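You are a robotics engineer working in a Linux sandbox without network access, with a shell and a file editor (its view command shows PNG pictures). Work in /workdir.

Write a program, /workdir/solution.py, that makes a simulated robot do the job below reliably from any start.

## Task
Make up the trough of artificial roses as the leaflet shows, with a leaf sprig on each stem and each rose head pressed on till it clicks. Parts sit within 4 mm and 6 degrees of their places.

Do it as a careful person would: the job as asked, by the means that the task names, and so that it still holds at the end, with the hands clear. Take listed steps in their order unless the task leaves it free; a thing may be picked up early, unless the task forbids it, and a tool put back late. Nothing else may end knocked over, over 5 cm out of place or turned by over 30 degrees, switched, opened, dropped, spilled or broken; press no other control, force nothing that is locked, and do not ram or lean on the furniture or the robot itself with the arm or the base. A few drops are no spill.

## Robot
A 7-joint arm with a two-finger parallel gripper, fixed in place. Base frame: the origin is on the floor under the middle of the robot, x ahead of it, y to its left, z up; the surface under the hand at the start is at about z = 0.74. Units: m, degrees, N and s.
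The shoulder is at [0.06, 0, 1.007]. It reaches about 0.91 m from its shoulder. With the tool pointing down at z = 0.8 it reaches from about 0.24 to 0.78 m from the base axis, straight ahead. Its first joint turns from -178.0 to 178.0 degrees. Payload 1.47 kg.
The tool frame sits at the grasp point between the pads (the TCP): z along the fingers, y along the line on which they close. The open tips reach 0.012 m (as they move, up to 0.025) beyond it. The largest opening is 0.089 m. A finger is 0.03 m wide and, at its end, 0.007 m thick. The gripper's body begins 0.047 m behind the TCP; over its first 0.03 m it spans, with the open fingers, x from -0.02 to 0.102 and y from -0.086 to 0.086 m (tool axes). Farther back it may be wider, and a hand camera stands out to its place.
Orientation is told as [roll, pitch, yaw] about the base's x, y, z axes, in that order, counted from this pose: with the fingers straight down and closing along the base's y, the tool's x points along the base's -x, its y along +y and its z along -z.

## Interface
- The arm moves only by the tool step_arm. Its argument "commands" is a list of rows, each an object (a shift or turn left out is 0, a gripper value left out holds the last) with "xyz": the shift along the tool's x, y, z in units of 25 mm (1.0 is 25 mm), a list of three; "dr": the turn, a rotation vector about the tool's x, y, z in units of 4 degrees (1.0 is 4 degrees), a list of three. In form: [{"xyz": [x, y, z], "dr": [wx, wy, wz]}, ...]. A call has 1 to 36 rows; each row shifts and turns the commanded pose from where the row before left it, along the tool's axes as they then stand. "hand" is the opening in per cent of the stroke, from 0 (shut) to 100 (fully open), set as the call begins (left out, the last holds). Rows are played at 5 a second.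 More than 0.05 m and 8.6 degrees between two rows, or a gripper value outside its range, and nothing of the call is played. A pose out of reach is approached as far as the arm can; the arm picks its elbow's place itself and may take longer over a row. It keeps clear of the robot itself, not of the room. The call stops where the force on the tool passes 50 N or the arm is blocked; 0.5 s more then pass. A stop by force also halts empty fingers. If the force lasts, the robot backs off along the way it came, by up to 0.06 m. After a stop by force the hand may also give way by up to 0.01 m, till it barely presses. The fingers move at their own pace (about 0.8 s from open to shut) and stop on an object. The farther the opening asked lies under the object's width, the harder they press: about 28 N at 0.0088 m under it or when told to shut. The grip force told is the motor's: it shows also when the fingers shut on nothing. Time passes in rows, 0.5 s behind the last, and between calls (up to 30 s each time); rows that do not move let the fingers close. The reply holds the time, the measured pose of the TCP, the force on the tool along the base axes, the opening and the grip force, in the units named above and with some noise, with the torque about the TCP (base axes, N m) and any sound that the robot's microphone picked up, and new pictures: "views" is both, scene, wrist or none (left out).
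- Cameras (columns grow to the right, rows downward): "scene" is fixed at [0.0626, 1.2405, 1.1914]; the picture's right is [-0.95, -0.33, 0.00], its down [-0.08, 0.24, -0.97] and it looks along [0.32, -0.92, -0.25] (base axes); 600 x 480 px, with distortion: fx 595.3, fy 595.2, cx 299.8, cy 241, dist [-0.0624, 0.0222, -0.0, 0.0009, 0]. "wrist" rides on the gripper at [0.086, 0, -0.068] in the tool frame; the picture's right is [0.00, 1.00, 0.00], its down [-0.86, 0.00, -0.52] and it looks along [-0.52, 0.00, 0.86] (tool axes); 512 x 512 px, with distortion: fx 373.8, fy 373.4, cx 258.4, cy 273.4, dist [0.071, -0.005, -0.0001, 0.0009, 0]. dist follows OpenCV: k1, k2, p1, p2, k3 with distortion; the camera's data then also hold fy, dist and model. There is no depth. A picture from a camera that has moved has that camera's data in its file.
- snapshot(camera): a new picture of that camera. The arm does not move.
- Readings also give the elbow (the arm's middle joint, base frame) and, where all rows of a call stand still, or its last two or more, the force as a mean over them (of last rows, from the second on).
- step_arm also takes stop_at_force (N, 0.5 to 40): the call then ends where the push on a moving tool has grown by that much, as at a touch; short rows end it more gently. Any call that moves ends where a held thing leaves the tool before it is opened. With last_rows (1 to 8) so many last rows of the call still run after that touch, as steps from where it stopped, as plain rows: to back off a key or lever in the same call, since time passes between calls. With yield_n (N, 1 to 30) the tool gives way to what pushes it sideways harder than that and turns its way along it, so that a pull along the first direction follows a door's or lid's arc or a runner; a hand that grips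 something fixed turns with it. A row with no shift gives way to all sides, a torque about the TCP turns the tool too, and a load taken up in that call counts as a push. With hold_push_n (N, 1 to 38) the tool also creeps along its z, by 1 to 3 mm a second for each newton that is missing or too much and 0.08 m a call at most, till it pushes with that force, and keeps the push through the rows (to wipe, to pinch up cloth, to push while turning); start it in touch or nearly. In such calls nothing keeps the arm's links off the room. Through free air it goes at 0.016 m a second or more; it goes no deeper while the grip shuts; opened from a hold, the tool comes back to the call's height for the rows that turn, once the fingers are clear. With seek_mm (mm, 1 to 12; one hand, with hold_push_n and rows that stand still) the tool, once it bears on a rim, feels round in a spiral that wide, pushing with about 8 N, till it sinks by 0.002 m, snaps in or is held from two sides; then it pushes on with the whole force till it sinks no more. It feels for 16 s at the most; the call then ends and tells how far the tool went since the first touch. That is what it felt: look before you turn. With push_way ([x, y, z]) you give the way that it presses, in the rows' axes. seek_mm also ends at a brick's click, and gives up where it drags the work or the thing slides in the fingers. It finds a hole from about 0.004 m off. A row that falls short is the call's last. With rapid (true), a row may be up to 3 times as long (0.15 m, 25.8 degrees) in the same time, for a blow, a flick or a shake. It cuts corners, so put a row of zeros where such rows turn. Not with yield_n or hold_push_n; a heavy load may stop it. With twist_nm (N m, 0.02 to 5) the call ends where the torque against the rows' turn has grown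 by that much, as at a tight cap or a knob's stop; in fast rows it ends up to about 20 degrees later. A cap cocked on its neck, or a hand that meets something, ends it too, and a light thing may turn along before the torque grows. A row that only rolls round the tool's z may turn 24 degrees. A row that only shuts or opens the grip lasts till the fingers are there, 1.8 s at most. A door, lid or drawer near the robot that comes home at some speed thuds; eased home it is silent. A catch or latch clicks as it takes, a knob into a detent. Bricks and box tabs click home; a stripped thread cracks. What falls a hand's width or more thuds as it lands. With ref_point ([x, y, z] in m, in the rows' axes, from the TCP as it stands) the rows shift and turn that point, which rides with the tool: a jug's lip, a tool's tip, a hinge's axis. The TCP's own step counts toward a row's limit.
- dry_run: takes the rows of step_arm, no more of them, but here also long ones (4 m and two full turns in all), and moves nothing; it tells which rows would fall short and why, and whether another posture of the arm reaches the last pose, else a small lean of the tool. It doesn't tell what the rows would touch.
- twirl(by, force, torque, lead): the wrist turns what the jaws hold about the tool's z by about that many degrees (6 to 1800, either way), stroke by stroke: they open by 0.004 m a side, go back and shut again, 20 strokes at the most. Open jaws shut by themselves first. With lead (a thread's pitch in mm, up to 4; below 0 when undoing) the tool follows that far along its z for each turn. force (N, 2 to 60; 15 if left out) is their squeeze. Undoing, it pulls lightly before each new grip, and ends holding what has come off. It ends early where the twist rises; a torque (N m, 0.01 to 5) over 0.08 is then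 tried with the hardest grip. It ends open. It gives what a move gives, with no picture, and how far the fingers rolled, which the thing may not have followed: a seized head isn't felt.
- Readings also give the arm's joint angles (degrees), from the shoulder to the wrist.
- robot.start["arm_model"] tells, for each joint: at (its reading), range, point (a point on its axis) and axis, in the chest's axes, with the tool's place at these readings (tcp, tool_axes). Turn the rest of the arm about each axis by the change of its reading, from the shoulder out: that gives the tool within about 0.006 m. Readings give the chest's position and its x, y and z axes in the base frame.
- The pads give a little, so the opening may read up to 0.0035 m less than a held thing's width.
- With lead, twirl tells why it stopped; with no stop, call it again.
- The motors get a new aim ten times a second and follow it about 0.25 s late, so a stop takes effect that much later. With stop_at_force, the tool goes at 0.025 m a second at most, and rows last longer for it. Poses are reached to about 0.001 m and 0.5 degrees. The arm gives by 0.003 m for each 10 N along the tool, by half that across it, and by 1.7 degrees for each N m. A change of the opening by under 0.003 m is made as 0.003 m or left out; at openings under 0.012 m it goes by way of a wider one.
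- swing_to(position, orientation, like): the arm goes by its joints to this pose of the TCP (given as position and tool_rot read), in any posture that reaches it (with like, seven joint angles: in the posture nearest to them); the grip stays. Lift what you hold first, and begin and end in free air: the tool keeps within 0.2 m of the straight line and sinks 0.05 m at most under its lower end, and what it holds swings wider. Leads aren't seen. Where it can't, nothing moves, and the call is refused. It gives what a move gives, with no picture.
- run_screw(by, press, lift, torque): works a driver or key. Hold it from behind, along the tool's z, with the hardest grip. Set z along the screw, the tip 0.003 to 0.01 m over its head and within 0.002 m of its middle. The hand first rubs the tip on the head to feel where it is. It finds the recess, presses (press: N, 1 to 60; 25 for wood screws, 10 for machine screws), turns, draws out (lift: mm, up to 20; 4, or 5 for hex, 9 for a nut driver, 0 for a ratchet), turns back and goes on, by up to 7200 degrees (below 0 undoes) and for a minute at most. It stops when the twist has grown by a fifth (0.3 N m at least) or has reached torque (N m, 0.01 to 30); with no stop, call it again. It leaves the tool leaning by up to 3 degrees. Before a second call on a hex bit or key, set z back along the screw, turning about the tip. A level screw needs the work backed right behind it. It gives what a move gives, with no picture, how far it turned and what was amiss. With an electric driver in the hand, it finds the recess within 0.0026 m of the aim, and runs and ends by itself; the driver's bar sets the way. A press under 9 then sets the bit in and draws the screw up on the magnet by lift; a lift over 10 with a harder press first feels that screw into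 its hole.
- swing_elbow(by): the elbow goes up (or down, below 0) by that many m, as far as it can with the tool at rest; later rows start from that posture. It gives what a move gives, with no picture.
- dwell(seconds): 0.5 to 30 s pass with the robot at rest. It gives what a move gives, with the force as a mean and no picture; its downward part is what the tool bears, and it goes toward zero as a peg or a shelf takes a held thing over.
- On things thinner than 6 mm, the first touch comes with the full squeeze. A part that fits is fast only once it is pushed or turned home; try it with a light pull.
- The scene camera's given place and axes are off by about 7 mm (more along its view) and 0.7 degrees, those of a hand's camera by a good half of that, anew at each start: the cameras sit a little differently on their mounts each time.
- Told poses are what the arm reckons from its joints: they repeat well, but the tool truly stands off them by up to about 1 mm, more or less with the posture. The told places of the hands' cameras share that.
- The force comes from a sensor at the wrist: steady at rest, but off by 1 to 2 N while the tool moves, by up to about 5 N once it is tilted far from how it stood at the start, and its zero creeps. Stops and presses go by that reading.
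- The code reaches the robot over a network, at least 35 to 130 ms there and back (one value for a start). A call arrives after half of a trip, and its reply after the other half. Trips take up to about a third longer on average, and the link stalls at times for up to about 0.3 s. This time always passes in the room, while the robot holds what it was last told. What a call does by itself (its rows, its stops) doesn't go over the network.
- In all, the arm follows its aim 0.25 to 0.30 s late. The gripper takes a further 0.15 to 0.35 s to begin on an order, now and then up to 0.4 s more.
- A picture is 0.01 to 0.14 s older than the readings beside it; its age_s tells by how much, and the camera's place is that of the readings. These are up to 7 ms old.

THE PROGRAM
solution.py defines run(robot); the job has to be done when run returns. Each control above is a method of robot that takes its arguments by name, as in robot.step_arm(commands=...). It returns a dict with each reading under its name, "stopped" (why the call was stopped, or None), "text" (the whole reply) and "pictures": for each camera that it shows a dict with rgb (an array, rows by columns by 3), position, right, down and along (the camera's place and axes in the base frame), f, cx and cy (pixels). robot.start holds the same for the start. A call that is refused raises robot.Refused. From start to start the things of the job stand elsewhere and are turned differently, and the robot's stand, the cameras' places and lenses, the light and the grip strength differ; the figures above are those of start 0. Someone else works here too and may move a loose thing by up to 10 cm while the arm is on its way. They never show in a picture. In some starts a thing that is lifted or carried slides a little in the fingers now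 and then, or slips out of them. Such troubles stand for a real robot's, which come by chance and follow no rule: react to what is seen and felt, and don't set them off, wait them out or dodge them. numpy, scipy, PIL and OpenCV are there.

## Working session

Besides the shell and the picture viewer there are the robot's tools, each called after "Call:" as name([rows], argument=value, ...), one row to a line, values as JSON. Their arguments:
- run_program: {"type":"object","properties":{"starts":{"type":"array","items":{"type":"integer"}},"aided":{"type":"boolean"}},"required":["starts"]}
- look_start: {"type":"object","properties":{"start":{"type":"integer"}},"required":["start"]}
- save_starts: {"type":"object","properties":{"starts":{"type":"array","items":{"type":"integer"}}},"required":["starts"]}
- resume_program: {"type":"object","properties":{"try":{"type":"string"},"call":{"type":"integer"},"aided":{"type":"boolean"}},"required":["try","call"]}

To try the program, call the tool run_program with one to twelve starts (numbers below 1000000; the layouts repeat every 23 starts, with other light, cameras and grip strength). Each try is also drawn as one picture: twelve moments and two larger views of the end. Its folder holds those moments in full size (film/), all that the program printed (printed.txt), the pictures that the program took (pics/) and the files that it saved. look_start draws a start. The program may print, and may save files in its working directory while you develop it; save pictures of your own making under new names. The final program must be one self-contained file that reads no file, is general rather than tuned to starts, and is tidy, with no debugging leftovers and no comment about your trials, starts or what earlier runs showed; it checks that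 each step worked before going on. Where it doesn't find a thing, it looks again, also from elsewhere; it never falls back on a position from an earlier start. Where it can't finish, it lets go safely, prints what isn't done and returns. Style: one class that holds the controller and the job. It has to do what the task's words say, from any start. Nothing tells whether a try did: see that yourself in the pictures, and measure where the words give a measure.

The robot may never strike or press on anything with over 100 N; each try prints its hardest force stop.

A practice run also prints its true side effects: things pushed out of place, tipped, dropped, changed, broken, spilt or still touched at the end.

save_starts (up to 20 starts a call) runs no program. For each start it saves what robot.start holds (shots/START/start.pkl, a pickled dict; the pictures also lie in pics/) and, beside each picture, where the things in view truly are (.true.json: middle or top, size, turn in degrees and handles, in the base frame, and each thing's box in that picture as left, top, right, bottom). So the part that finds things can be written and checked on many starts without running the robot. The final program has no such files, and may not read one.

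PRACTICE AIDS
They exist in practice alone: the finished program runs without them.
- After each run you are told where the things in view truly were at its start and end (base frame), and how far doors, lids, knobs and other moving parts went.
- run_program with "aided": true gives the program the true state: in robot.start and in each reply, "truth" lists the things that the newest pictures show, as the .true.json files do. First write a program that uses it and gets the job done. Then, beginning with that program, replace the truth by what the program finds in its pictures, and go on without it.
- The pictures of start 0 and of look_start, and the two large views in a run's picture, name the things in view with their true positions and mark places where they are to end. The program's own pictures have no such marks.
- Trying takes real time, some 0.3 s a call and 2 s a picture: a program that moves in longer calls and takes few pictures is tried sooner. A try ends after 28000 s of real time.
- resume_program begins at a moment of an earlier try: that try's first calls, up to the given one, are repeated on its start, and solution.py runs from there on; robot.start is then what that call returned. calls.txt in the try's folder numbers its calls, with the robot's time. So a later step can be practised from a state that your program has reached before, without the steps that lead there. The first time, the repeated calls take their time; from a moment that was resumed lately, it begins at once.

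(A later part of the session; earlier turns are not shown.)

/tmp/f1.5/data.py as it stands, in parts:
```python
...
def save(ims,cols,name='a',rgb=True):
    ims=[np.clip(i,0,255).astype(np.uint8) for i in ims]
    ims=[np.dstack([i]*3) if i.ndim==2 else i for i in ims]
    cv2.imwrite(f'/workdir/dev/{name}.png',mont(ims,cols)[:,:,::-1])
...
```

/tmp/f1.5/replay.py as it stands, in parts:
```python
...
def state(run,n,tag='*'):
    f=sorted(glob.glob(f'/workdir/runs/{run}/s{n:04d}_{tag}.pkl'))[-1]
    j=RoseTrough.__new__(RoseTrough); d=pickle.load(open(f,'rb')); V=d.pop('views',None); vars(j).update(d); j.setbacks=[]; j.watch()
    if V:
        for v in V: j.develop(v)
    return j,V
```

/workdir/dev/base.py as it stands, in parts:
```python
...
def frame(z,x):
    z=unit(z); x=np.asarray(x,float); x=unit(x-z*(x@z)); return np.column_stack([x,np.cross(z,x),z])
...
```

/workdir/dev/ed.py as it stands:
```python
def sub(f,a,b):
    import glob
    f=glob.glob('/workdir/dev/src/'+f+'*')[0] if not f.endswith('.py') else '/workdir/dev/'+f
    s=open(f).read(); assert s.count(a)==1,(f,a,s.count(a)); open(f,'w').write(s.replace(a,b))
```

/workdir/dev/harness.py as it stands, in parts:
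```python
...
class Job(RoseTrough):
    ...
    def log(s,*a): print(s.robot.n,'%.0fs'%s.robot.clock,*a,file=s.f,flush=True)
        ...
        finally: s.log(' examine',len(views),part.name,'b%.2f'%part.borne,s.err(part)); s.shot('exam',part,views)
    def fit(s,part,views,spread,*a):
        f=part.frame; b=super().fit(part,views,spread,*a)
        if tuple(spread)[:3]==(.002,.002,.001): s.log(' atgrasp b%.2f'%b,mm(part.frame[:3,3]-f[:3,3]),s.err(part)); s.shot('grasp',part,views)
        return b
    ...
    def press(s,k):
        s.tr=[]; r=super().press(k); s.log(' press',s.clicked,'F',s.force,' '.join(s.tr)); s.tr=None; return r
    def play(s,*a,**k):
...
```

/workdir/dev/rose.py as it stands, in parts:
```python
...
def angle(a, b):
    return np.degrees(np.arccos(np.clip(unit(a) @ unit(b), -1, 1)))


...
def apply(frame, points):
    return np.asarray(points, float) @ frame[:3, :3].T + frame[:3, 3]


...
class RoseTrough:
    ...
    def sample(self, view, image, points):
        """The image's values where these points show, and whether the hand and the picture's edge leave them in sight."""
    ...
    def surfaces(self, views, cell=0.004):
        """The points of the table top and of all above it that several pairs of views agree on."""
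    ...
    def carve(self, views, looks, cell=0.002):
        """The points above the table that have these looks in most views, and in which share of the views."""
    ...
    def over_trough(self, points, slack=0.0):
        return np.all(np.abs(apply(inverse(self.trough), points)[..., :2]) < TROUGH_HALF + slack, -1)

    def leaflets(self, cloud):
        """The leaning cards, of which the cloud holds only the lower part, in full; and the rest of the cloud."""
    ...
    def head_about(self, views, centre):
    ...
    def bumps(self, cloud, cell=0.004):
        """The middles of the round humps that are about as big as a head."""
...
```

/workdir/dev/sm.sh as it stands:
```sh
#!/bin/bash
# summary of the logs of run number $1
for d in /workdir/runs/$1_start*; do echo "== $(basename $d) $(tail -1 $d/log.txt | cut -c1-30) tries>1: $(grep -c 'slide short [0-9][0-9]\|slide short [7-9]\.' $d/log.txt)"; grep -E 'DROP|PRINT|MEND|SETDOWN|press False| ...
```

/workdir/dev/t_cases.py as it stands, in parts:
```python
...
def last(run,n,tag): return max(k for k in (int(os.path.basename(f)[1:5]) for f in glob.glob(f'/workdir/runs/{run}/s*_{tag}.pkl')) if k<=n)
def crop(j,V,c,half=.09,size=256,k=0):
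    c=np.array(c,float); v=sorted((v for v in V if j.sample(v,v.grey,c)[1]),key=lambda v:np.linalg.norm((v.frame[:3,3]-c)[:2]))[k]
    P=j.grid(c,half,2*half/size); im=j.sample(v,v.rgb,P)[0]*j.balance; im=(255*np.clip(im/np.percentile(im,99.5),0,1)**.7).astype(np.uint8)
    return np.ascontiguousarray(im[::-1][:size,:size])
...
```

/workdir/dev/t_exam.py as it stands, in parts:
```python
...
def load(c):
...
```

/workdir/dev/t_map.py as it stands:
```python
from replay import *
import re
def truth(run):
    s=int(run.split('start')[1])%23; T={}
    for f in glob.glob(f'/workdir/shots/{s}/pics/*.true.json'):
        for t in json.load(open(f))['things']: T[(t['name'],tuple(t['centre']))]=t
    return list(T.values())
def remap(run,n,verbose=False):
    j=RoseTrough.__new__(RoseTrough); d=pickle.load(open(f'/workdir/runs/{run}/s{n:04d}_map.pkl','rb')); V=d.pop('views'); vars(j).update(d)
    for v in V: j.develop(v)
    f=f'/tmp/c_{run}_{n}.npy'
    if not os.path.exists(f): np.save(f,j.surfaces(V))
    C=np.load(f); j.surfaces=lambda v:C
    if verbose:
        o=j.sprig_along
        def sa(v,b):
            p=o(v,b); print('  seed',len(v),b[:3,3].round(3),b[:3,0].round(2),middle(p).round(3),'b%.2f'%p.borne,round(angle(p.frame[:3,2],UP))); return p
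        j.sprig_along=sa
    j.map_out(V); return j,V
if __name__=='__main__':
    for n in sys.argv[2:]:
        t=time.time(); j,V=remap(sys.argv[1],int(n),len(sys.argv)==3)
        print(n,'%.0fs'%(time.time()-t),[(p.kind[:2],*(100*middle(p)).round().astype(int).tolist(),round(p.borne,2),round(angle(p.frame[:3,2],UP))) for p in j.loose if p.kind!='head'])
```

Call:
run_program(starts=[24,52,47,48,33,34,35,36], aided=true)

```text
start 24: the program ran to its end; ended at 132 s after 96 calls; force stops 0; side effects: rose stem4 is still touched; picture: runs/021_start24/film.png
truly, at the start (base frame, m): white flower trough middle [0.356, 0.382, 0.777], turned -152.0 degrees; short stem middle [0.085, 0.558, 0.814], turned -45.0 degrees; leaf sprig middle [0.402, 0.15, 0.754], turned 144.0 degrees; medium stem middle [0.128, 0.6, 0.826], turned -45.0 degrees; leaf sprig middle [0.414, 0.229, 0.764], turned -45.0 degrees; long stem middle [0.214, 0.685, 0.839], turned -45.0 degrees; leaf sprig middle [0.479, 0.24, 0.756], turned -36.0 degrees; medium stem middle [0.171, 0.643, 0.826], turned -45.0 degrees; leaf sprig middle [0.359, 0.105, 0.75], turned -47.0 degrees; short stem middle [0.041, 0.515, 0.813], turned -45.0 degrees; leaf sprig middle [0.515, 0.33, 0.764], turned 161.0 degrees; white rose head middle [-0.059, 0.514, 0.762], turned -66.0 degrees; pink rose head middle [0.161, 0.487, 0.762], turned -85.0 degrees; purple rose head middle [0.1, 0.402, 0.762], turned -136.0 degrees; pink rose head middle [0.229, 0.788, 0.762], turned -71.0 degrees; white rose head middle [0.258, 0.644, 0.762], turned -141.0 degrees
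truly, at the end (base frame, m): white flower trough middle [0.356, 0.382, 0.777], turned -152.0 degrees; short stem middle [0.083, 0.557, 0.814], turned -45.0 degrees; leaf sprig middle [0.402, 0.15, 0.754], turned 144.0 degrees; medium stem middle [0.128, 0.6, 0.826], turned -45.0 degrees; leaf sprig middle [0.414, 0.229, 0.764], turned -45.0 degrees; long stem middle [0.214, 0.685, 0.839], turned -45.0 degrees; leaf sprig middle [0.479, 0.24, 0.756], turned -36.0 degrees; medium stem middle [0.171, 0.643, 0.826], turned -45.0 degrees; leaf sprig middle [0.359, 0.105, 0.75], turned -47.0 degrees; short stem middle [0.042, 0.514, 0.854], turned -45.0 degrees; leaf sprig middle [0.515, 0.33, 0.764], turned 161.0 degrees; white rose head middle [-0.059, 0.514, 0.762], turned -66.0 degrees; pink rose head middle [0.161, 0.487, 0.762], turned -85.0 degrees; purple rose head middle [0.1, 0.402, 0.762], turned -136.0 degrees; pink rose head middle [0.229, 0.788, 0.762], turned -71.0 degrees; white rose head middle [0.258, 0.644, 0.762], turned -141.0 degrees
CRASH

start 52: the program ran to its end; ended at 124 s after 89 calls; force stops 0; side effects: rose stem0 is still touched; picture: runs/021_start52/film.png
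truly, at the start (base frame, m): white flower trough middle [0.271, 0.379, 0.777], turned 96.0 degrees; short stem middle [0.162, 0.57, 0.814], turned -45.0 degrees; leaf sprig middle [0.363, 0.087, 0.751], turned -80.0 degrees; medium stem middle [0.205, 0.613, 0.826], turned -45.0 degrees; leaf sprig middle [0.521, 0.153, 0.75], turned 32.0 degrees; long stem middle [0.291, 0.697, 0.839], turned -45.0 degrees; leaf sprig middle [0.505, 0.433, 0.75], turned 155.0 degrees; medium stem middle [0.248, 0.655, 0.826], turned -45.0 degrees; leaf sprig middle [0.524, 0.276, 0.764], turned 165.0 degrees; short stem middle [0.117, 0.528, 0.813], turned -45.0 degrees; leaf sprig middle [0.569, 0.347, 0.75], turned 143.0 degrees; white rose head middle [0.2, 0.718, 0.776], turned -43.0 degrees; pink rose head middle [0.013, 0.572, 0.762], turned -62.0 degrees; purple rose head middle [0.119, 0.63, 0.776], turned 37.0 degrees; pink rose head middle [0.27, 0.801, 0.756], turned -50.0 degrees; white rose head middle [0.16, 0.674, 0.776], turned 117.0 degrees
truly, at the end (base frame, m): white flower trough middle [0.271, 0.379, 0.777], turned 96.0 degrees; short stem middle [0.163, 0.57, 0.853], turned -45.0 degrees; leaf sprig middle [0.363, 0.087, 0.751], turned -80.0 degrees; medium stem middle [0.206, 0.612, 0.826], turned -45.0 degrees; leaf sprig middle [0.521, 0.153, 0.75], turned 32.0 degrees; long stem middle [0.291, 0.695, 0.839], turned -45.0 degrees; leaf sprig middle [0.505, 0.433, 0.75], turned 155.0 degrees; medium stem middle [0.248, 0.654, 0.826], turned -45.0 degrees; leaf sprig middle [0.524, 0.276, 0.764], turned 165.0 degrees; short stem middle [0.118, 0.527, 0.813], turned -45.0 degrees; leaf sprig middle [0.569, 0.347, 0.75], turned 143.0 degrees; white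 rose head middle [0.2, 0.718, 0.776], turned -43.0 degrees; pink rose head middle [0.013, 0.572, 0.762], turned -62.0 degrees; purple rose head middle [0.119, 0.63, 0.776], turned 37.0 degrees; pink rose head middle [0.27, 0.801, 0.756], turned -50.0 degrees; white rose head middle [0.16, 0.674, 0.776], turned 117.0 degrees
CRASH

start 47: the program ran to its end; ended at 223 s after 174 calls; force stops 0; side effects: rose stem4 is still touched; picture: runs/021_start47/film.png
truly, at the start (base frame, m): white flower trough middle [0.356, 0.382, 0.777], turned -152.0 degrees; short stem middle [0.085, 0.558, 0.814], turned -45.0 degrees; leaf sprig middle [0.402, 0.15, 0.754], turned 144.0 degrees; medium stem middle [0.128, 0.6, 0.826], turned -45.0 degrees; leaf sprig middle [0.414, 0.229, 0.764], turned -45.0 degrees; long stem middle [0.214, 0.685, 0.839], turned -45.0 degrees; leaf sprig middle [0.479, 0.24, 0.756], turned -36.0 degrees; medium stem middle [0.171, 0.643, 0.826], turned -45.0 degrees; leaf sprig middle [0.359, 0.105, 0.75], turned -47.0 degrees; short stem middle [0.041, 0.515, 0.813], turned -45.0 degrees; leaf sprig middle [0.515, 0.33, 0.764], turned 161.0 degrees; white rose head middle [-0.059, 0.514, 0.762], turned -66.0 degrees; pink rose head middle [0.161, 0.487, 0.762], turned -85.0 degrees; purple rose head middle [0.1, 0.402, 0.762], turned -136.0 degrees; pink rose head middle [0.229, 0.788, 0.762], turned -71.0 degrees; white rose head middle [0.258, 0.644, 0.762], turned -141.0 degrees
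truly, at the end (base frame, m): white flower trough middle [0.356, 0.382, 0.777], turned -152.0 degrees; short stem middle [0.083, 0.557, 0.813], turned -45.0 degrees; leaf sprig middle [0.402, 0.15, 0.754], turned 144.0 degrees; medium stem middle [0.128, 0.6, 0.826], turned -45.0 degrees; leaf sprig middle [0.414, 0.229, 0.764], turned -45.0 degrees; long stem middle [0.214, 0.685, 0.839], turned -45.0 degrees; leaf sprig middle [0.479, 0.24, 0.756], turned -36.0 degrees; medium stem middle [0.171, 0.643, 0.826], turned -45.0 degrees; leaf sprig middle [0.359, 0.105, 0.75], turned -47.0 degrees; short stem middle [0.041, 0.515, 0.854], turned -45.0 degrees; leaf sprig middle [0.515, 0.33, 0.764], turned 161.0 degrees; white rose head middle [-0.059, 0.514, 0.762], turned -66.0 degrees; pink rose head middle [0.161, 0.487, 0.762], turned -85.0 degrees; purple rose head middle [0.1, 0.402, 0.762], turned -136.0 degrees; pink rose head middle [0.229, 0.788, 0.762], turned -71.0 degrees; white rose head middle [0.258, 0.644, 0.762], turned -141.0 degrees
CRASH

start 48: the program ran to its end; ended at 124 s after 95 calls; force stops 0; side effects: rose stem0 is still touched; picture: runs/021_start48/film.png
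truly, at the start (base frame, m): white flower trough middle [0.546, 0.351, 0.777], turned -57.0 degrees; short stem middle [0.298, 0.416, 0.814], turned -45.0 degrees; leaf sprig middle [0.43, 0.191, 0.75], turned -44.0 degrees; medium stem middle [0.34, 0.459, 0.826], turned -45.0 degrees; leaf sprig middle [0.61, 0.07, 0.764], turned -51.0 degrees; long stem middle [0.426, 0.544, 0.839], turned -45.0 degrees; leaf sprig middle [0.699, 0.077, 0.752], turned -86.0 degrees; medium stem middle [0.383, 0.501, 0.826], turned -45.0 degrees; leaf sprig middle [0.541, 0.078, 0.754], turned -55.0 degrees; short stem middle [0.253, 0.373, 0.813], turned -45.0 degrees; leaf sprig middle [0.572, -0.026, 0.75], turned -108.0 degrees; white rose head middle [0.313, 0.337, 0.762], turned -11.0 degrees; pink rose head middle [0.171, 0.411, 0.776], turned -3.0 degrees; purple rose head middle [0.212, 0.454, 0.776], turned 37.0 degrees; pink rose head middle [0.387, 0.654, 0.762], turned 156.0 degrees; white rose head middle [0.44, 0.663, 0.762], turned 41.0 degrees
truly, at the end (base frame, m): white flower trough middle [0.546, 0.351, 0.777], turned -57.0 degrees; short stem middle [0.299, 0.416, 0.854], turned -45.0 degrees; leaf sprig middle [0.43, 0.191, 0.75], turned -44.0 degrees; medium stem middle [0.34, 0.459, 0.826], turned -45.0 degrees; leaf sprig middle [0.61, 0.07, 0.764], turned -51.0 degrees; long stem middle [0.426, 0.544, 0.839], turned -45.0 degrees; leaf sprig middle [0.699, 0.077, 0.752], turned -86.0 degrees; medium stem middle [0.383, 0.501, 0.826], turned -45.0 degrees; leaf sprig middle [0.541, 0.078, 0.754], turned -55.0 degrees; short stem middle [0.253, 0.373, 0.813], turned -45.0 degrees; leaf sprig middle [0.572, -0.026, 0.75], turned -108.0 degrees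; white rose head middle [0.313, 0.337, 0.762], turned -11.0 degrees; pink rose head middle [0.171, 0.411, 0.776], turned -3.0 degrees; purple rose head middle [0.212, 0.454, 0.776], turned 37.0 degrees; pink rose head middle [0.387, 0.654, 0.762], turned 156.0 degrees; white rose head middle [0.44, 0.663, 0.762], turned 41.0 degrees
CRASH

start 33: the program ran to its end; ended at 119 s after 85 calls; force stops 0; side effects: rose stem0 is still touched; picture: runs/021_start33/film.png
truly, at the start (base frame, m): white flower trough middle [0.428, 0.491, 0.777], turned -48.0 degrees; short stem middle [0.191, 0.593, 0.814], turned -45.0 degrees; leaf sprig middle [0.457, 0.193, 0.75], turned 147.0 degrees; medium stem middle [0.234, 0.636, 0.826], turned -45.0 degrees; leaf sprig middle [0.544, 0.187, 0.75], turned 140.0 degrees; long stem middle [0.32, 0.72, 0.839], turned -45.0 degrees; leaf sprig middle [0.385, 0.371, 0.75], turned 100.0 degrees; medium stem middle [0.277, 0.678, 0.826], turned -45.0 degrees; leaf sprig middle [0.272, 0.397, 0.75], turned -155.0 degrees; short stem middle [0.147, 0.55, 0.813], turned -45.0 degrees; leaf sprig middle [0.636, 0.445, 0.75], turned -153.0 degrees; white rose head middle [0.309, 0.808, 0.762], turned 3.0 degrees; pink rose head middle [0.027, 0.577, 0.762], turned -97.0 degrees; purple rose head middle [0.14, 0.654, 0.776], turned 35.0 degrees; pink rose head middle [0.443, 0.654, 0.762], turned 42.0 degrees; white rose head middle [0.18, 0.495, 0.762], turned 73.0 degrees
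truly, at the end (base frame, m): white flower trough middle [0.428, 0.491, 0.777], turned -48.0 degrees; short stem middle [0.192, 0.593, 0.854], turned -45.0 degrees; leaf sprig middle [0.457, 0.193, 0.75], turned 147.0 degrees; medium stem middle [0.234, 0.636, 0.826], turned -45.0 degrees; leaf sprig middle [0.544, 0.187, 0.75], turned 140.0 degrees; long stem middle [0.32, 0.72, 0.839], turned -45.0 degrees; leaf sprig middle [0.385, 0.371, 0.75], turned 100.0 degrees; medium stem middle [0.277, 0.678, 0.826], turned -45.0 degrees; leaf sprig middle [0.272, 0.397, 0.75], turned -155.0 degrees; short stem middle [0.147, 0.55, 0.813], turned -45.0 degrees; leaf sprig middle [0.636, 0.445, 0.75], turned -153.0 degrees; white rose head middle [0.309, 0.808, 0.762], turned 3.0 degrees; pink rose head middle [0.027, 0.577, 0.762], turned -97.0 degrees; purple rose head middle [0.14, 0.654, 0.776], turned 35.0 degrees; pink rose head middle [0.443, 0.654, 0.762], turned 42.0 degrees; white rose head middle [0.18, 0.495, 0.762], turned 73.0 degrees
CRASH

start 34: the program ran to its end; ended at 122 s after 91 calls; force stops 0; side effects: rose stem4 is still touched; picture: runs/021_start34/film.png
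truly, at the start (base frame, m): white flower trough middle [0.433, 0.377, 0.777], turned -45.0 degrees; short stem middle [0.227, 0.487, 0.814], turned -45.0 degrees; leaf sprig middle [0.407, 0.151, 0.75], turned 92.0 degrees; medium stem middle [0.27, 0.529, 0.826], turned -45.0 degrees; leaf sprig middle [0.608, 0.121, 0.751], turned 144.0 degrees; long stem middle [0.355, 0.614, 0.839], turned -45.0 degrees; leaf sprig middle [0.496, 0.187, 0.751], turned 143.0 degrees; medium stem middle [0.312, 0.572, 0.826], turned -45.0 degrees; leaf sprig middle [0.645, 0.263, 0.764], turned -46.0 degrees; short stem middle [0.182, 0.444, 0.813], turned -45.0 degrees; leaf sprig middle [0.368, 0.286, 0.75], turned -79.0 degrees; white rose head middle [0.38, 0.704, 0.762], turned -1.0 degrees; pink rose head middle [0.231, 0.305, 0.762], turned -95.0 degrees; purple rose head middle [0.226, 0.409, 0.762], turned 44.0 degrees; pink rose head middle [0.489, 0.545, 0.762], turned 111.0 degrees; white rose head middle [0.2, 0.591, 0.776], turned 117.0 degrees
truly, at the end (base frame, m): white flower trough middle [0.433, 0.377, 0.777], turned -45.0 degrees; short stem middle [0.227, 0.487, 0.814], turned -45.0 degrees; leaf sprig middle [0.407, 0.151, 0.75], turned 92.0 degrees; medium stem middle [0.27, 0.529, 0.826], turned -45.0 degrees; leaf sprig middle [0.608, 0.121, 0.751], turned 144.0 degrees; long stem middle [0.355, 0.614, 0.839], turned -45.0 degrees; leaf sprig middle [0.496, 0.187, 0.751], turned 143.0 degrees; medium stem middle [0.312, 0.572, 0.826], turned -45.0 degrees; leaf sprig middle [0.645, 0.263, 0.764], turned -46.0 degrees; short stem middle [0.182, 0.443, 0.854], turned -45.0 degrees; leaf sprig middle [0.368, 0.286, 0.75], turned -79.0 degrees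; white rose head middle [0.38, 0.704, 0.762], turned -1.0 degrees; pink rose head middle [0.231, 0.305, 0.762], turned -95.0 degrees; purple rose head middle [0.226, 0.409, 0.762], turned 44.0 degrees; pink rose head middle [0.489, 0.545, 0.762], turned 111.0 degrees; white rose head middle [0.2, 0.591, 0.776], turned 117.0 degrees
CRASH

start 35: the program ran to its end; ended at 110 s after 79 calls; force stops 0; side effects: rose stem4 is still touched; picture: runs/021_start35/film.png
truly, at the start (base frame, m): white flower trough middle [0.274, 0.508, 0.777], turned -45.0 degrees; short stem middle [0.131, 0.657, 0.814], turned -46.0 degrees; leaf sprig middle [0.254, 0.364, 0.75], turned 108.0 degrees; medium stem middle [0.175, 0.698, 0.826], turned -46.0 degrees; leaf sprig middle [0.353, 0.213, 0.751], turned 38.0 degrees; long stem middle [0.262, 0.781, 0.839], turned -46.0 degrees; leaf sprig middle [0.107, 0.366, 0.75], turned -63.0 degrees; medium stem middle [0.218, 0.739, 0.826], turned -46.0 degrees; leaf sprig middle [0.485, 0.3, 0.754], turned 125.0 degrees; short stem middle [0.086, 0.615, 0.813], turned -46.0 degrees; leaf sprig middle [0.418, 0.508, 0.75], turned 44.0 degrees; white rose head middle [0.262, 0.687, 0.762], turned -141.0 degrees; pink rose head middle [0.079, 0.461, 0.762], turned -176.0 degrees; purple rose head middle [0.148, 0.424, 0.762], turned -109.0 degrees; pink rose head middle [0.104, 0.786, 0.762], turned -138.0 degrees; white rose head middle [-0.016, 0.676, 0.776], turned 169.0 degrees
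truly, at the end (base frame, m): white flower trough middle [0.274, 0.508, 0.777], turned -45.0 degrees; short stem middle [0.131, 0.656, 0.814], turned -46.0 degrees; leaf sprig middle [0.254, 0.364, 0.75], turned 108.0 degrees; medium stem middle [0.175, 0.698, 0.826], turned -46.0 degrees; leaf sprig middle [0.353, 0.213, 0.751], turned 38.0 degrees; long stem middle [0.262, 0.781, 0.839], turned -46.0 degrees; leaf sprig middle [0.107, 0.366, 0.75], turned -63.0 degrees; medium stem middle [0.218, 0.739, 0.826], turned -46.0 degrees; leaf sprig middle [0.485, 0.3, 0.754], turned 125.0 degrees; short stem middle [0.085, 0.614, 0.854], turned -46.0 degrees; leaf sprig middle [0.418, 0.508, 0.75], turned 44.0 degrees; white rose head middle [0.262, 0.687, 0.762], turned -141.0 degrees; pink rose head middle [0.079, 0.461, 0.762], turned -176.0 degrees; purple rose head middle [0.148, 0.424, 0.762], turned -109.0 degrees; pink rose head middle [0.104, 0.786, 0.762], turned -138.0 degrees; white rose head middle [-0.016, 0.676, 0.776], turned 169.0 degrees
CRASH

start 36: the program ran to its end; ended at 121 s after 86 calls; force stops 0; side effects: rose stem0 is still touched; picture: runs/021_start36/film.png
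truly, at the start (base frame, m): white flower trough middle [0.349, 0.458, 0.777], turned 155.0 degrees; short stem middle [0.156, 0.558, 0.814], turned -45.0 degrees; leaf sprig middle [0.511, 0.127, 0.75], turned -118.0 degrees; medium stem middle [0.199, 0.6, 0.826], turned -45.0 degrees; leaf sprig middle [0.356, 0.203, 0.75], turned -54.0 degrees; long stem middle [0.284, 0.685, 0.839], turned -45.0 degrees; leaf sprig middle [0.61, 0.381, 0.764], turned 107.0 degrees; medium stem middle [0.241, 0.643, 0.826], turned -45.0 degrees; leaf sprig middle [0.273, 0.308, 0.75], turned -29.0 degrees; short stem middle [0.112, 0.515, 0.813], turned -45.0 degrees; leaf sprig middle [0.556, 0.249, 0.752], turned -136.0 degrees; white rose head middle [0.382, 0.629, 0.762], turned -26.0 degrees; pink rose head middle [0.045, 0.609, 0.762], turned -165.0 degrees; purple rose head middle [0.13, 0.657, 0.776], turned 29.0 degrees; pink rose head middle [0.27, 0.791, 0.776], turned 20.0 degrees; white rose head middle [0.179, 0.722, 0.776], turned 20.0 degrees
truly, at the end (base frame, m): white flower trough middle [0.349, 0.458, 0.777], turned 155.0 degrees; short stem middle [0.156, 0.558, 0.853], turned -45.0 degrees; leaf sprig middle [0.511, 0.127, 0.75], turned -118.0 degrees; medium stem middle [0.199, 0.6, 0.826], turned -45.0 degrees; leaf sprig middle [0.356, 0.203, 0.75], turned -54.0 degrees; long stem middle [0.284, 0.685, 0.839], turned -45.0 degrees; leaf sprig middle [0.61, 0.381, 0.764], turned 107.0 degrees; medium stem middle [0.241, 0.643, 0.826], turned -45.0 degrees; leaf sprig middle [0.273, 0.308, 0.75], turned -29.0 degrees; short stem middle [0.112, 0.515, 0.813], turned -45.0 degrees; leaf sprig middle [0.556, 0.249, 0.752], turned -136.0 degrees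; white rose head middle [0.382, 0.629, 0.762], turned -26.0 degrees; pink rose head middle [0.045, 0.609, 0.762], turned -165.0 degrees; purple rose head middle [0.13, 0.657, 0.776], turned 29.0 degrees; pink rose head middle [0.27, 0.791, 0.776], turned 20.0 degrees; white rose head middle [0.179, 0.722, 0.776], turned 20.0 degrees
CRASH
```

```bash
cd /workdir/runs; tail -14 021_start33/log.txt | cut -c1-200
```

```text
  File "/workdir/dev/rose.py", line 1322, in fetch
    self.feel_held([self.look()])
    ~~~~~~~~~~~~~~^^^^^^^^^^^^^^^
  File "/workdir/dev/harness.py", line 47, in feel_held
    f=s.held.frame; super().feel_held(views); h=s.held
                    ~~~~~~~~~~~~~~~~~^^^^^^^
  File "/workdir/dev/rose.py", line 1309, in feel_held
    shift = self.collar_shift(views)
  File "/workdir/dev/rose.py", line 1299, in collar_shift
    self.fit(collar, views, (0.0003, 0.0003, 0.002, 0.001, 0.001, 0.001), reaches=(0.002, 0.0012, 0.0008))
    ~~~~~~~~^^^^^^^^^^^^^^^^^^^^^^^^^^^^^^^^^^^^^^^^^^^^^^^^^^^^^^^^^^^^^^^^^^^^^^^^^^^^^^^^^^^^^^^^^^^^^^
TypeError: Job.fit() got an unexpected keyword argument 'reaches'

85 119s END 329 MB
```

```bash
cd /workdir/dev; python3 - <<'E'
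from ed import sub
sub('harness.py','def fit(s,part,views,spread,*a):','def fit(s,part,views,spread,*a,**k):')
sub('harness.py','b=super().fit(part,views,spread,*a)','b=super().fit(part,views,spread,*a,**k)')
sub('harness.py',"s.log(' press',s.clicked,'F'","s.log(' press',s.clicked,'%.0f'%r,'F'")
E
```

```text
(no output)
```

Call:
run_program(starts=[24,52], aided=true)

```text
start 24: the program ran to its end; ended at 1062 s after 847 calls; force stops 0; side effects: none; picture: runs/022_start24/film.png
truly, at the start (base frame, m): white flower trough middle [0.356, 0.382, 0.777], turned -152.0 degrees; short stem middle [0.085, 0.558, 0.814], turned -45.0 degrees; leaf sprig middle [0.402, 0.15, 0.754], turned 144.0 degrees; medium stem middle [0.128, 0.6, 0.826], turned -45.0 degrees; leaf sprig middle [0.414, 0.229, 0.764], turned -45.0 degrees; long stem middle [0.214, 0.685, 0.839], turned -45.0 degrees; leaf sprig middle [0.479, 0.24, 0.756], turned -36.0 degrees; medium stem middle [0.171, 0.643, 0.826], turned -45.0 degrees; leaf sprig middle [0.359, 0.105, 0.75], turned -47.0 degrees; short stem middle [0.041, 0.515, 0.813], turned -45.0 degrees; leaf sprig middle [0.515, 0.33, 0.764], turned 161.0 degrees; white rose head middle [-0.059, 0.514, 0.762], turned -66.0 degrees; pink rose head middle [0.161, 0.487, 0.762], turned -85.0 degrees; purple rose head middle [0.1, 0.402, 0.762], turned -136.0 degrees; pink rose head middle [0.229, 0.788, 0.762], turned -71.0 degrees; white rose head middle [0.258, 0.644, 0.762], turned -141.0 degrees
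truly, at the end (base frame, m): white flower trough middle [0.356, 0.382, 0.777], turned -152.0 degrees; short stem middle [0.48, 0.448, 0.841], turned -90.0 degrees; leaf sprig middle [0.233, 0.316, 0.861], turned -62.0 degrees; medium stem middle [0.418, 0.415, 0.854], turned -77.0 degrees; leaf sprig middle [0.418, 0.414, 0.886], turned -61.0 degrees; long stem middle [0.356, 0.382, 0.866], turned -62.0 degrees; leaf sprig middle [0.296, 0.349, 0.886], turned 117.0 degrees; medium stem middle [0.295, 0.349, 0.854], turned -63.0 degrees; leaf sprig middle [0.479, 0.448, 0.861], turned -60.0 degrees; short stem middle [0.232, 0.316, 0.841], turned -77.0 degrees; leaf sprig middle [0.356, 0.381, 0.911], turned 119.0 degrees; white rose head middle [0.233, 0.316, 0.919], turned -109.0 degrees; pink rose head middle [0.296, 0.349, 0.944], turned -108.0 degrees; purple rose head middle [0.357, 0.382, 0.969], turned 163.0 degrees; pink rose head middle [0.418, 0.415, 0.944], turned -84.0 degrees; white rose head middle [0.48, 0.448, 0.919], turned -172.0 degrees
the trough is made up

start 52: the program ran to its end; ended at 1093 s after 863 calls; force stops 0; side effects: none; picture: runs/022_start52/film.png
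truly, at the start (base frame, m): white flower trough middle [0.271, 0.379, 0.777], turned 96.0 degrees; short stem middle [0.162, 0.57, 0.814], turned -45.0 degrees; leaf sprig middle [0.363, 0.087, 0.751], turned -80.0 degrees; medium stem middle [0.205, 0.613, 0.826], turned -45.0 degrees; leaf sprig middle [0.521, 0.153, 0.75], turned 32.0 degrees; long stem middle [0.291, 0.697, 0.839], turned -45.0 degrees; leaf sprig middle [0.505, 0.433, 0.75], turned 155.0 degrees; medium stem middle [0.248, 0.655, 0.826], turned -45.0 degrees; leaf sprig middle [0.524, 0.276, 0.764], turned 165.0 degrees; short stem middle [0.117, 0.528, 0.813], turned -45.0 degrees; leaf sprig middle [0.569, 0.347, 0.75], turned 143.0 degrees; white rose head middle [0.2, 0.718, 0.776], turned -43.0 degrees; pink rose head middle [0.013, 0.572, 0.762], turned -62.0 degrees; purple rose head middle [0.119, 0.63, 0.776], turned 37.0 degrees; pink rose head middle [0.27, 0.801, 0.756], turned -50.0 degrees; white rose head middle [0.16, 0.674, 0.776], turned 117.0 degrees
truly, at the end (base frame, m): white flower trough middle [0.271, 0.379, 0.777], turned 96.0 degrees; short stem middle [0.256, 0.518, 0.841], turned -55.0 degrees; leaf sprig middle [0.264, 0.448, 0.886], turned 5.0 degrees; medium stem middle [0.264, 0.448, 0.854], turned -55.0 degrees; leaf sprig middle [0.286, 0.239, 0.861], turned 5.0 degrees; long stem middle [0.272, 0.378, 0.866], turned -56.0 degrees; leaf sprig middle [0.256, 0.518, 0.861], turned -173.0 degrees; medium stem middle [0.279, 0.309, 0.854], turned -70.0 degrees; leaf sprig middle [0.272, 0.378, 0.911], turned -175.0 degrees; short stem middle [0.286, 0.239, 0.841], turned -85.0 degrees; leaf sprig middle [0.279, 0.309, 0.886], turned -174.0 degrees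; white rose head middle [0.286, 0.239, 0.919], turned -6.0 degrees; pink rose head middle [0.264, 0.448, 0.944], turned -85.0 degrees; purple rose head middle [0.272, 0.378, 0.969], turned 23.0 degrees; pink rose head middle [0.279, 0.309, 0.944], turned -138.0 degrees; white rose head middle [0.256, 0.518, 0.919], turned 108.0 degrees
the trough is made up
```

```bash
cd /workdir/dev; ./sm.sh 022; grep -h "PLAN.*head" ../runs/022_*/log.txt | cut -c1-120; grep -h " held" ../runs/022_start24/log.txt | head -22 | cut -c1-130
```

```text
== 022_start24 847 1062s END 358 MB tries>1: 0
638 808s SETDOWN pink head
847 1062s CHECK False leaf sprig 3 b0.87 off [-0.0 -1.2 1.3] err[1.2 0.2 1.4] tilt0.4/0 yaw0.3 yawoff 1.3
== 022_start52 863 1093s END 340 MB tries>1: 3
667 869s SETDOWN pink head
470 596s PLAN white head socket 0 [-0.059  0.515  0.771] cost 0.0 theta 0 0s
521 653s PLAN white head socket 4 [0.259 0.645 0.771] cost 0.5 theta 0 0s
571 706s PLAN pink head socket 1 [0.161 0.488 0.771] cost 0.0 theta 0 10s
621 768s PLAN pink head socket None [0.229 0.789 0.755] cost 19.7 theta 130 21s
729 903s PLAN pink head socket 3 [0.19  0.491 0.76 ] cost 4.8 theta 20 4s
784 993s PLAN purple head socket 2 [0.101 0.403 0.77 ] cost 0.2 theta 0 0s
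481 599s PLAN white head socket 0 [0.16  0.673 0.786] cost 0.0 theta 0 1s
534 655s PLAN white head socket 4 [0.2   0.718 0.785] cost 1.2 theta 10 0s
580 711s PLAN pink head socket 1 [0.013 0.572 0.771] cost 0.0 theta 0 9s
632 777s PLAN pink head socket None [0.275 0.805 0.76 ] cost 15.6 theta 105 21s
642 806s PLAN pink head socket None [0.275 0.805 0.761] cost 21.5 theta 120 19s
651 832s PLAN pink head socket None [0.275 0.806 0.76 ] cost 19.1 theta 105 18s
747 947s PLAN pink head socket 3 [0.487 0.413 0.761] cost 3.9 theta 20 3s
799 1024s PLAN purple head socket 2 [0.119 0.63  0.785] cost 0.0 theta 0 0s
96 134s  held b0.95 w5.4 g27 shift [-1.0 -0.1 0.0] 0.6deg err[-0.6 -0.4 -0.3] tilt0.1/0
104 142s  held b1.00 w5.4 g27 shift [1.2 -0.0 0.0] 0.4deg err[0.8 -0.5 -1.1] tilt0.4/0
106 144s  held b0.98 w5.4 g27 shift [1.1 0.1 -0.1] 0.8deg err[0.7 0.5 -1.8] tilt0.5/1
133 179s  held b1.00 w5.4 g26 shift [-0.7 -0.0 0.0] 0.3deg err[-0.1 0.2 -0.3] tilt1.8/2
141 188s  held b1.00 w5.4 g27 shift [0.3 0.1 -0.1] 0.3deg err[0.5 0.5 -1.2] tilt0.3/0
143 190s  held b1.00 w5.4 g27 shift [1.1 -0.1 0.1] 0.2deg err[0.5 -0.1 0.3] tilt0.1/1
171 224s  held b0.98 w6.1 g27 shift [-0.6 0.0 0.0] 0.3deg err[-0.4 0.4 0.2] tilt2.0/2
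179 233s  held b1.00 w6.1 g27 shift [0.3 -0.0 -0.0] 0.2deg err[0.9 0.1 -0.5] tilt0.2/0
181 236s  held b1.00 w6.1 g28 shift [-0.1 0.1 -0.0] 0.0deg err[0.6 0.6 -0.2] tilt0.2/0
208 271s  held b0.99 w6.1 g26 shift [-0.1 -0.0 0.0] 0.1deg err[-0.2 -0.1 -0.2] tilt1.8/2
216 280s  held b1.00 w6.1 g27 shift [0.4 0.0 -0.1] 0.3deg err[-0.1 -0.4 -1.0] tilt0.5/0
218 282s  held b1.00 w6.1 g27 shift [-0.1 -0.0 0.0] 0.1deg err[-0.4 0.5 0.7] tilt0.1/0
245 317s  held b0.87 w6.1 g27 shift [-3.2 -0.1 -0.6] 1.1deg err[-1.2 0.1 -0.8] tilt2.3/2
254 327s  held b1.00 w6.1 g27 shift [2.6 -0.1 0.5] 0.9deg err[0.3 -0.2 -0.3] tilt1.0/1
256 330s  held b0.97 w6.1 g27 shift [0.3 0.0 0.1] 0.1deg err[0.4 0.6 -0.2] tilt0.3/0
285 368s  held b0.98 w13.6 g28 shift [0.2 0.1 -0.6] 1.5deg err[0.5 -0.7 -1.0] tilt14.1/15 yaw-0.4
294 378s  held b1.00 w13.6 g28 shift [0.2 0.0 -0.2] 0.5deg err[0.3 0.7 -1.4] tilt0.7/1 yaw-0.3
296 380s  held b0.98 w13.3 g28 shift [-0.2 0.0 0.1] 2.7deg err[0.9 0.7 -1.8] tilt0.2/1 yaw0.2
326 420s  held b0.99 w13.6 g28 shift [0.2 0.1 -0.3] 0.8deg err[0.6 0.1 -1.5] tilt1.0/0 yaw-0.3
336 431s  held b0.99 w13.6 g28 shift [0.0 0.1 -0.0] 0.5deg err[0.4 -0.2 -2.3] tilt0.5/1 yaw-0.5
338 433s  held b0.96 w13.6 g28 shift [-0.1 -0.1 0.0] 0.0deg err[-0.1 -0.5 -1.1] tilt0.4/1 yaw0.1
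366 471s  held b1.00 w13.6 g28 shift [0.3 0.0 -0.1] 1.2deg err[-0.3 -0.9 -0.2] tilt22.5/24 yaw-0.4
```

```bash
cd /workdir/runs/022_start52; grep -n -B3 'slide short [0-9][0-9]\|slide short [7-9]\.' log.txt | cut -c1-150; awk '$1>=632 && $1<=800' log.txt | cut -c1-170
```

```text
13-135 177s  held b0.98 w5.6 g27 shift [3.1 0.0 -0.1] 1.8deg err[-0.8 -0.4 -0.6] tilt1.9/2
14-137 179s  held b0.95 w5.6 g27 shift [-0.9 0.2 0.1] 0.6deg err[-1.6 -0.7 -0.6] tilt0.7/1
15-140 184s     step_arm stopped in row 12: the force on the tool changed by as much as was ask [0.0, 0.5, 0.4]
16:140 184s  slide short 34.3 F [0.  0.5 0.4]
17-142 185s  held b0.98 w5.6 g27 shift [0.7 -0.0 -0.0] 0.4deg err[-1.5 -0.7 0.4] tilt0.5/0
18-145 190s     step_arm stopped in row 12: the force on the tool changed by as much as was ask [-0.3, 0.5, 0.3]
19:145 190s  slide short 33.9 F [-0.3  0.5  0.3]
--
75-383 478s  held b0.96 w13.6 g28 shift [0.1 0.0 -0.1] 0.4deg err[-0.0 -0.4 -2.8] tilt0.2/3 yaw0.4
76-385 479s  held b0.96 w13.6 g28 shift [0.0 0.0 -0.0] 0.1deg err[0.7 -0.3 -3.0] tilt0.1/3 yaw0.1
77-388 484s     step_arm stopped in row 7: the force on the tool changed by as much as was aske [0.1, 0.1, 0.8]
78:388 484s  slide short 61.0 F [0.1 0.1 0.8]
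632 777s CHECK True pink head 1 b0.95 off [-0.4 0.6 1.7] err[0.6 0.1 1.9] tilt0.3/0 
632 777s PLAN pink head socket None [0.275 0.805 0.76 ] cost 15.6 theta 105 21s
642 806s  TINT pink 0.34
642 806s  TINT pink 0.34
642 806s  TINT pink 0.34
642 806s  examine 4 pink head b0.87 err[-0.7 -2.0 1.5] tilt67.6/64
642 806s PLAN pink head socket None [0.275 0.805 0.761] cost 21.5 theta 120 19s
651 832s  TINT pink 0.34
651 832s  TINT pink 0.34
651 832s  TINT pink 0.34
651 832s  examine 4 pink head b0.81 err[-0.2 -1.2 -0.0] tilt64.4/64
651 832s PLAN pink head socket None [0.275 0.806 0.76 ] cost 19.1 theta 105 18s
660 858s  TINT pink 0.34
660 858s  TINT pink 0.34
660 858s  TINT pink 0.34
660 858s  examine 4 pink head b0.88 err[-0.8 -2.0 1.3] tilt66.7/64
663 864s  atgrasp b0.80 [-0.2 -0.1 -0.4] err[-1.1 -2.1 1.0] tilt66.6/64
665 867s  held b0.74 w41.6 g28 shift [0.0 -0.0 0.0] 0.0deg err[-0.8 0.8 -2.3] tilt66.7/64
667 869s  held b0.72 w41.6 g28 shift [-0.3 0.1 0.6] 0.4deg err[-1.2 -0.6 -1.3] tilt66.4/64
667 869s SETDOWN pink head
670 875s  held b0.69 w41.6 g28 shift [0.1 -0.1 -0.3] 0.2deg err[-1.6 0.7 -2.1] tilt64.3/62
671 879s     step_arm stopped in row 16: the force on the tool changed by as much as was ask [-0.2, 0.9, 0.0]
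747 947s MAP 36 loose 2 [('pink head', [0.49, 0.41, 0.76], 0.93, 66)] cam [0.9 2.3 4.8] trough [271.3 377.7 810.7]
747 947s PLAN pink head socket 3 [0.487 0.413 0.761] cost 3.9 theta 20 3s
757 978s  TINT pink 0.38
757 978s  TINT pink 0.39
757 978s  TINT pink 0.42
757 978s  examine 4 pink head b0.96 err[0.3 1.0 -0.9] tilt61.6/63
760 983s  atgrasp b0.93 [0.8 -0.4 -0.7] err[1.1 0.5 -1.6] tilt61.6/63
762 985s  held b0.96 w42.4 g28 shift [0.0 0.0 0.0] 0.0deg err[0.4 -0.8 0.1] tilt61.6/64
764 988s  held b0.95 w42.4 g28 shift [-0.0 0.0 0.0] 0.1deg err[0.1 0.6 0.7] tilt61.7/64
774 998s  stem 4 b0.68 err[0.5 -0.3 0.3] tilt0.5/0
774 998s  held b0.99 w42.4 g28 shift [-0.5 -0.1 0.8] 0.1deg err[-0.7 -0.3 1.2] tilt0.5/2
776 1000s  held b0.96 w42.4 g28 shift [0.2 0.1 -0.3] 0.1deg err[-0.8 -0.8 0.6] tilt0.3/2
779 1007s     step_arm stopped in row 21: the force on the tool changed by as much as was ask [-0.5, -0.1, 0.6]
779 1007s  slide short 1.3 F [-0.5 -0.1  0.6]
789 1015s     step_arm  heard: snap [-0.3, -0.6, 17.4]
789 1015s  press True 17 F [-0.3 -0.6 17.4] 73.3/2 73.0/4 72.6/5 72.3/9 72.1/10 71.9/12 71.7/13 71.6/15 71.5/16 71.1/17
799 1024s CHECK True pink head 3 b0.91 off [0.7 0.5 -0.0] err[0.6 -1.0 0.3] tilt0.2/0 
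799 1024s PLAN purple head socket 2 [0.119 0.63  0.785] cost 0.0 theta 0 0s
```

```bash
cd /workdir/dev; for c in "21 1164" "22 1147" "37 952"; do set -- $c; echo "== $1"; awk -v n=$2 '$1>n-330 && $1<n+20' ../runs/019_start$1/log.txt | grep -E "DROP|MAP|PRINT" | cut -c1-200; done; python3 - <<'E'
from t_cases import *
for s,n in ((21,1164),(22,1147),(37,952)):
    run=f'019_start{s}'; m=last(run,n,'map'); j,V=state(run,m,'map')
    print(s,m,len(V),[(t['name'],t['centre'],t['tilt']) for t in j.truth if 'head' in t['name']])
E
```

```text
== 21
885 1154s DROP leaf sprig [0.334 0.385 0.912]
887 1156s PRINT setback: the leaf sprig was let fall  @go<trace<travel<carry_to<carry_to<place
970 1232s MAP 40 loose 8 [('medium stem', [0.36, 0.59, 0.76], 0.96, 103)] cam [0.9 -1.6 -6.9] trough [378.8 420.0 810.2]
1020 1305s MAP 24 loose 8 [('medium stem', [0.36, 0.59, 0.76], 0.96, 103)] cam [0.9 -1.6 -6.9] trough [378.9 419.9 810.3]
1164 1497s PRINT setback: no white head is in sight  @choose<choose<fetch<advance<attempt
== 22
839 1032s MAP 40 loose 8 [] cam [0.4 -0.4 -8.0] trough [416.4 437.1 810.7]
945 1184s DROP white head [0.296 0.468 0.873]
947 1187s PRINT setback: the white head was let fall  @go<trace<travel<carry_to<carry_to<place
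1005 1242s MAP 27 loose 5 [] cam [0.4 -0.4 -8.0] trough [416.4 437.0 810.7]
1090 1319s MAP 40 loose 5 [] cam [0.4 -0.4 -8.0] trough [416.4 437.0 810.6]
1147 1401s PRINT setback: no white head is in sight  @choose<choose<fetch<advance<attempt
== 37
663 813s MAP 32 loose 6 [('leaf sprig', [0.45, 0.27, 0.75], 0.94, 61), ('white head', [0.24, 0.76, 0.77], 0.67, 0)] cam [-0.1 -0.4 -13.1] trough [233.8 488.7 810.7]
693 882s PRINT setback: the leaf sprig did not stay as it was set down  @set_down<set_down<fetch<advance<attempt
737 922s MAP 21 loose 6 [] cam [-0.1 -0.4 -13.1] trough [233.7 488.8 810.6]
794 1004s DROP white head [0.091 0.568 0.809]
796 1008s PRINT setback: the white head was let fall  @go<trace<travel<carry_to<carry_to<place
864 1068s MAP 32 loose 4 [('white head', [0.24, 0.76, 0.77], 0.71, 0)] cam [-0.1 -0.4 -13.1] trough [233.7 488.7 810.5]
908 1120s MAP 21 loose 4 [('white head', [0.24, 0.76, 0.77], 0.71, 0)] cam [-0.1 -0.4 -13.1] trough [233.7 488.6 810.6]
952 1183s PRINT setback: no white head is in sight  @choose<choose<fetch<advance<attempt
21 1020 24 [('white rose head', [0.299, 0.27, 0.762], 180), ('pink rose head', [0.082, 0.539, 0.776], 0), ('purple rose head', [0.255, 0.696, 0.776], 0), ('pink rose head', [0.174, 0.616, 0.776], 0), ('white rose head', [0.181, 0.426, 0.762], 0)]
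22 1090 40 [('white rose head', [0.319, 0.762, 0.762], 0), ('pink rose head', [0.162, 0.405, 0.762], 0), ('purple rose head', [0.17, 0.61, 0.776], 0), ('pink rose head', [0.385, 0.6, 0.762], 0), ('white rose head', [0.287, 0.472, 0.765], 137)]
37 908 21 [('white rose head', [0.241, 0.76, 0.762], 0), ('pink rose head', [0.212, 0.287, 0.762], 0), ('purple rose head', [0.052, 0.571, 0.776], 0), ('pink rose head', [0.156, 0.662, 0.776], 0), ('white rose head', [0.188, 0.523, 0.78], 150)]
```

```bash
cd /workdir/dev; cat > t_white.py <<'E'
from t_cases import *
CASES=((21,1020,[0.299,0.27,0.762]),(22,1090,[0.287,0.472,0.765]),(37,908,[0.188,0.523,0.78]))
if __name__=='__main__':
  ims=[]
  for s,m,c in CASES:
    j,V=state(f'019_start{s}',m,'map')
    for k in range(4): ims.append(crop(j,V,c,.07,256,k))
  save(ims,4)
E
python3 t_white.py
```

```text
(no output)
```

View /workdir/dev/a.png

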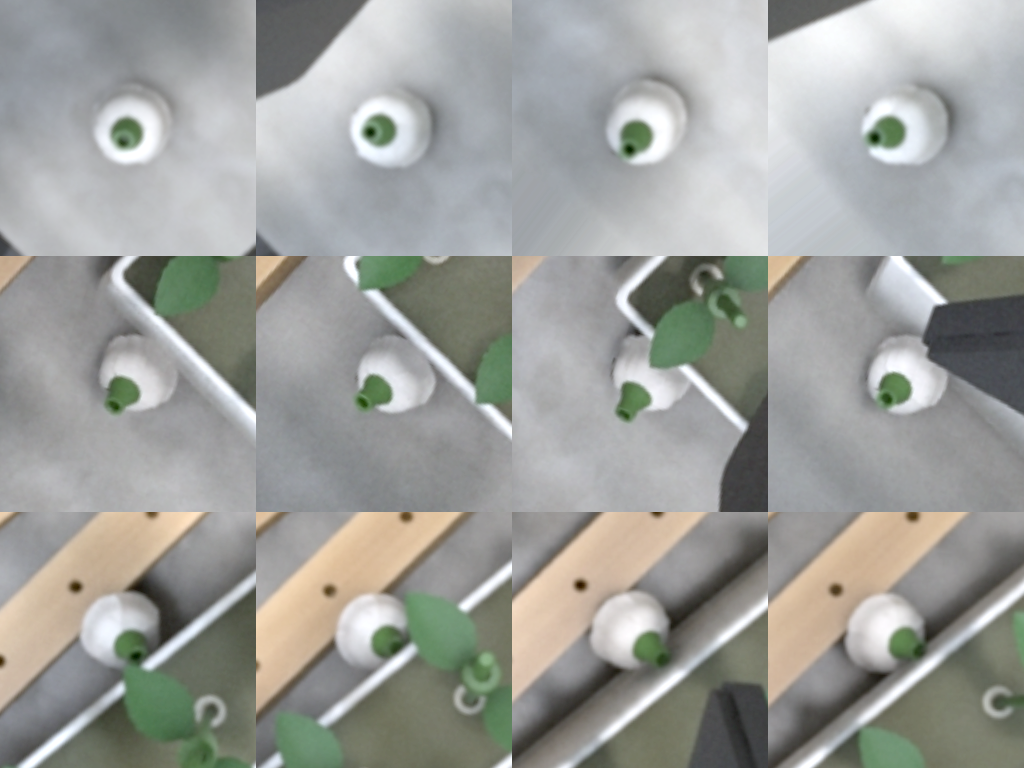

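```bash
cd /workdir/dev; cat > t_w2.py <<'E'
from t_white import *
from t_map import remap
for s,m,c in CASES:
    run=f'019_start{s}'; j,V=state(run,m,'map'); c=np.array(c)
    f=f'/tmp/c_{run}_{m}.npy'
    if not os.path.exists(f): np.save(f,j.surfaces(V))
    C=np.load(f); cards,cloud=j.leaflets(C)
    H=j.bumps(cloud[~j.over_trough(cloud, 0.006) | (cloud[:, 2] > RIM + 0.01)]); d=np.linalg.norm((H-c)[:,:2],axis=1); print(s,len(H),'nearest bump',(H[d.argmin()]-c).round(3))
    W=[v for v in V if j.sample(v,v.grey,c)[1]]
    for seed in (H[d.argmin()],c):
        p=j.head_about(W,seed); print('  ',p and (p.name,round(p.borne,2),round(angle(p.frame[:3,2],UP)),(apply(p.frame,UP*.022)-c).round(3)))
    g,sh=j.carve(V,'plant'); n=np.linalg.norm(g-c,axis=1)<.03; print('  green',[(t,int((sh[n]>t).sum())) for t in (.5,.6,.7,.8)], (g[n&(sh>.7)].mean(0)-c).round(3))
E
python3 t_w2.py
```

```text
21 15 nearest bump [-0.003 -0.002 -0.007]
   None
   None
  green [(0.5, 473), (0.6, 377), (0.7, 319), (0.8, 236)] [-0.    -0.001  0.007]
22 22 nearest bump [-0.003 -0.004  0.002]
   None
   None
  green [(0.5, 482), (0.6, 374), (0.7, 297), (0.8, 226)] [-0.004 -0.005  0.01 ]
37 12 nearest bump [-0.004  0.005 -0.001]
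   None
   None
  green [(0.5, 638), (0.6, 491), (0.7, 365), (0.8, 294)] [ 0.004 -0.004  0.01 ]
```

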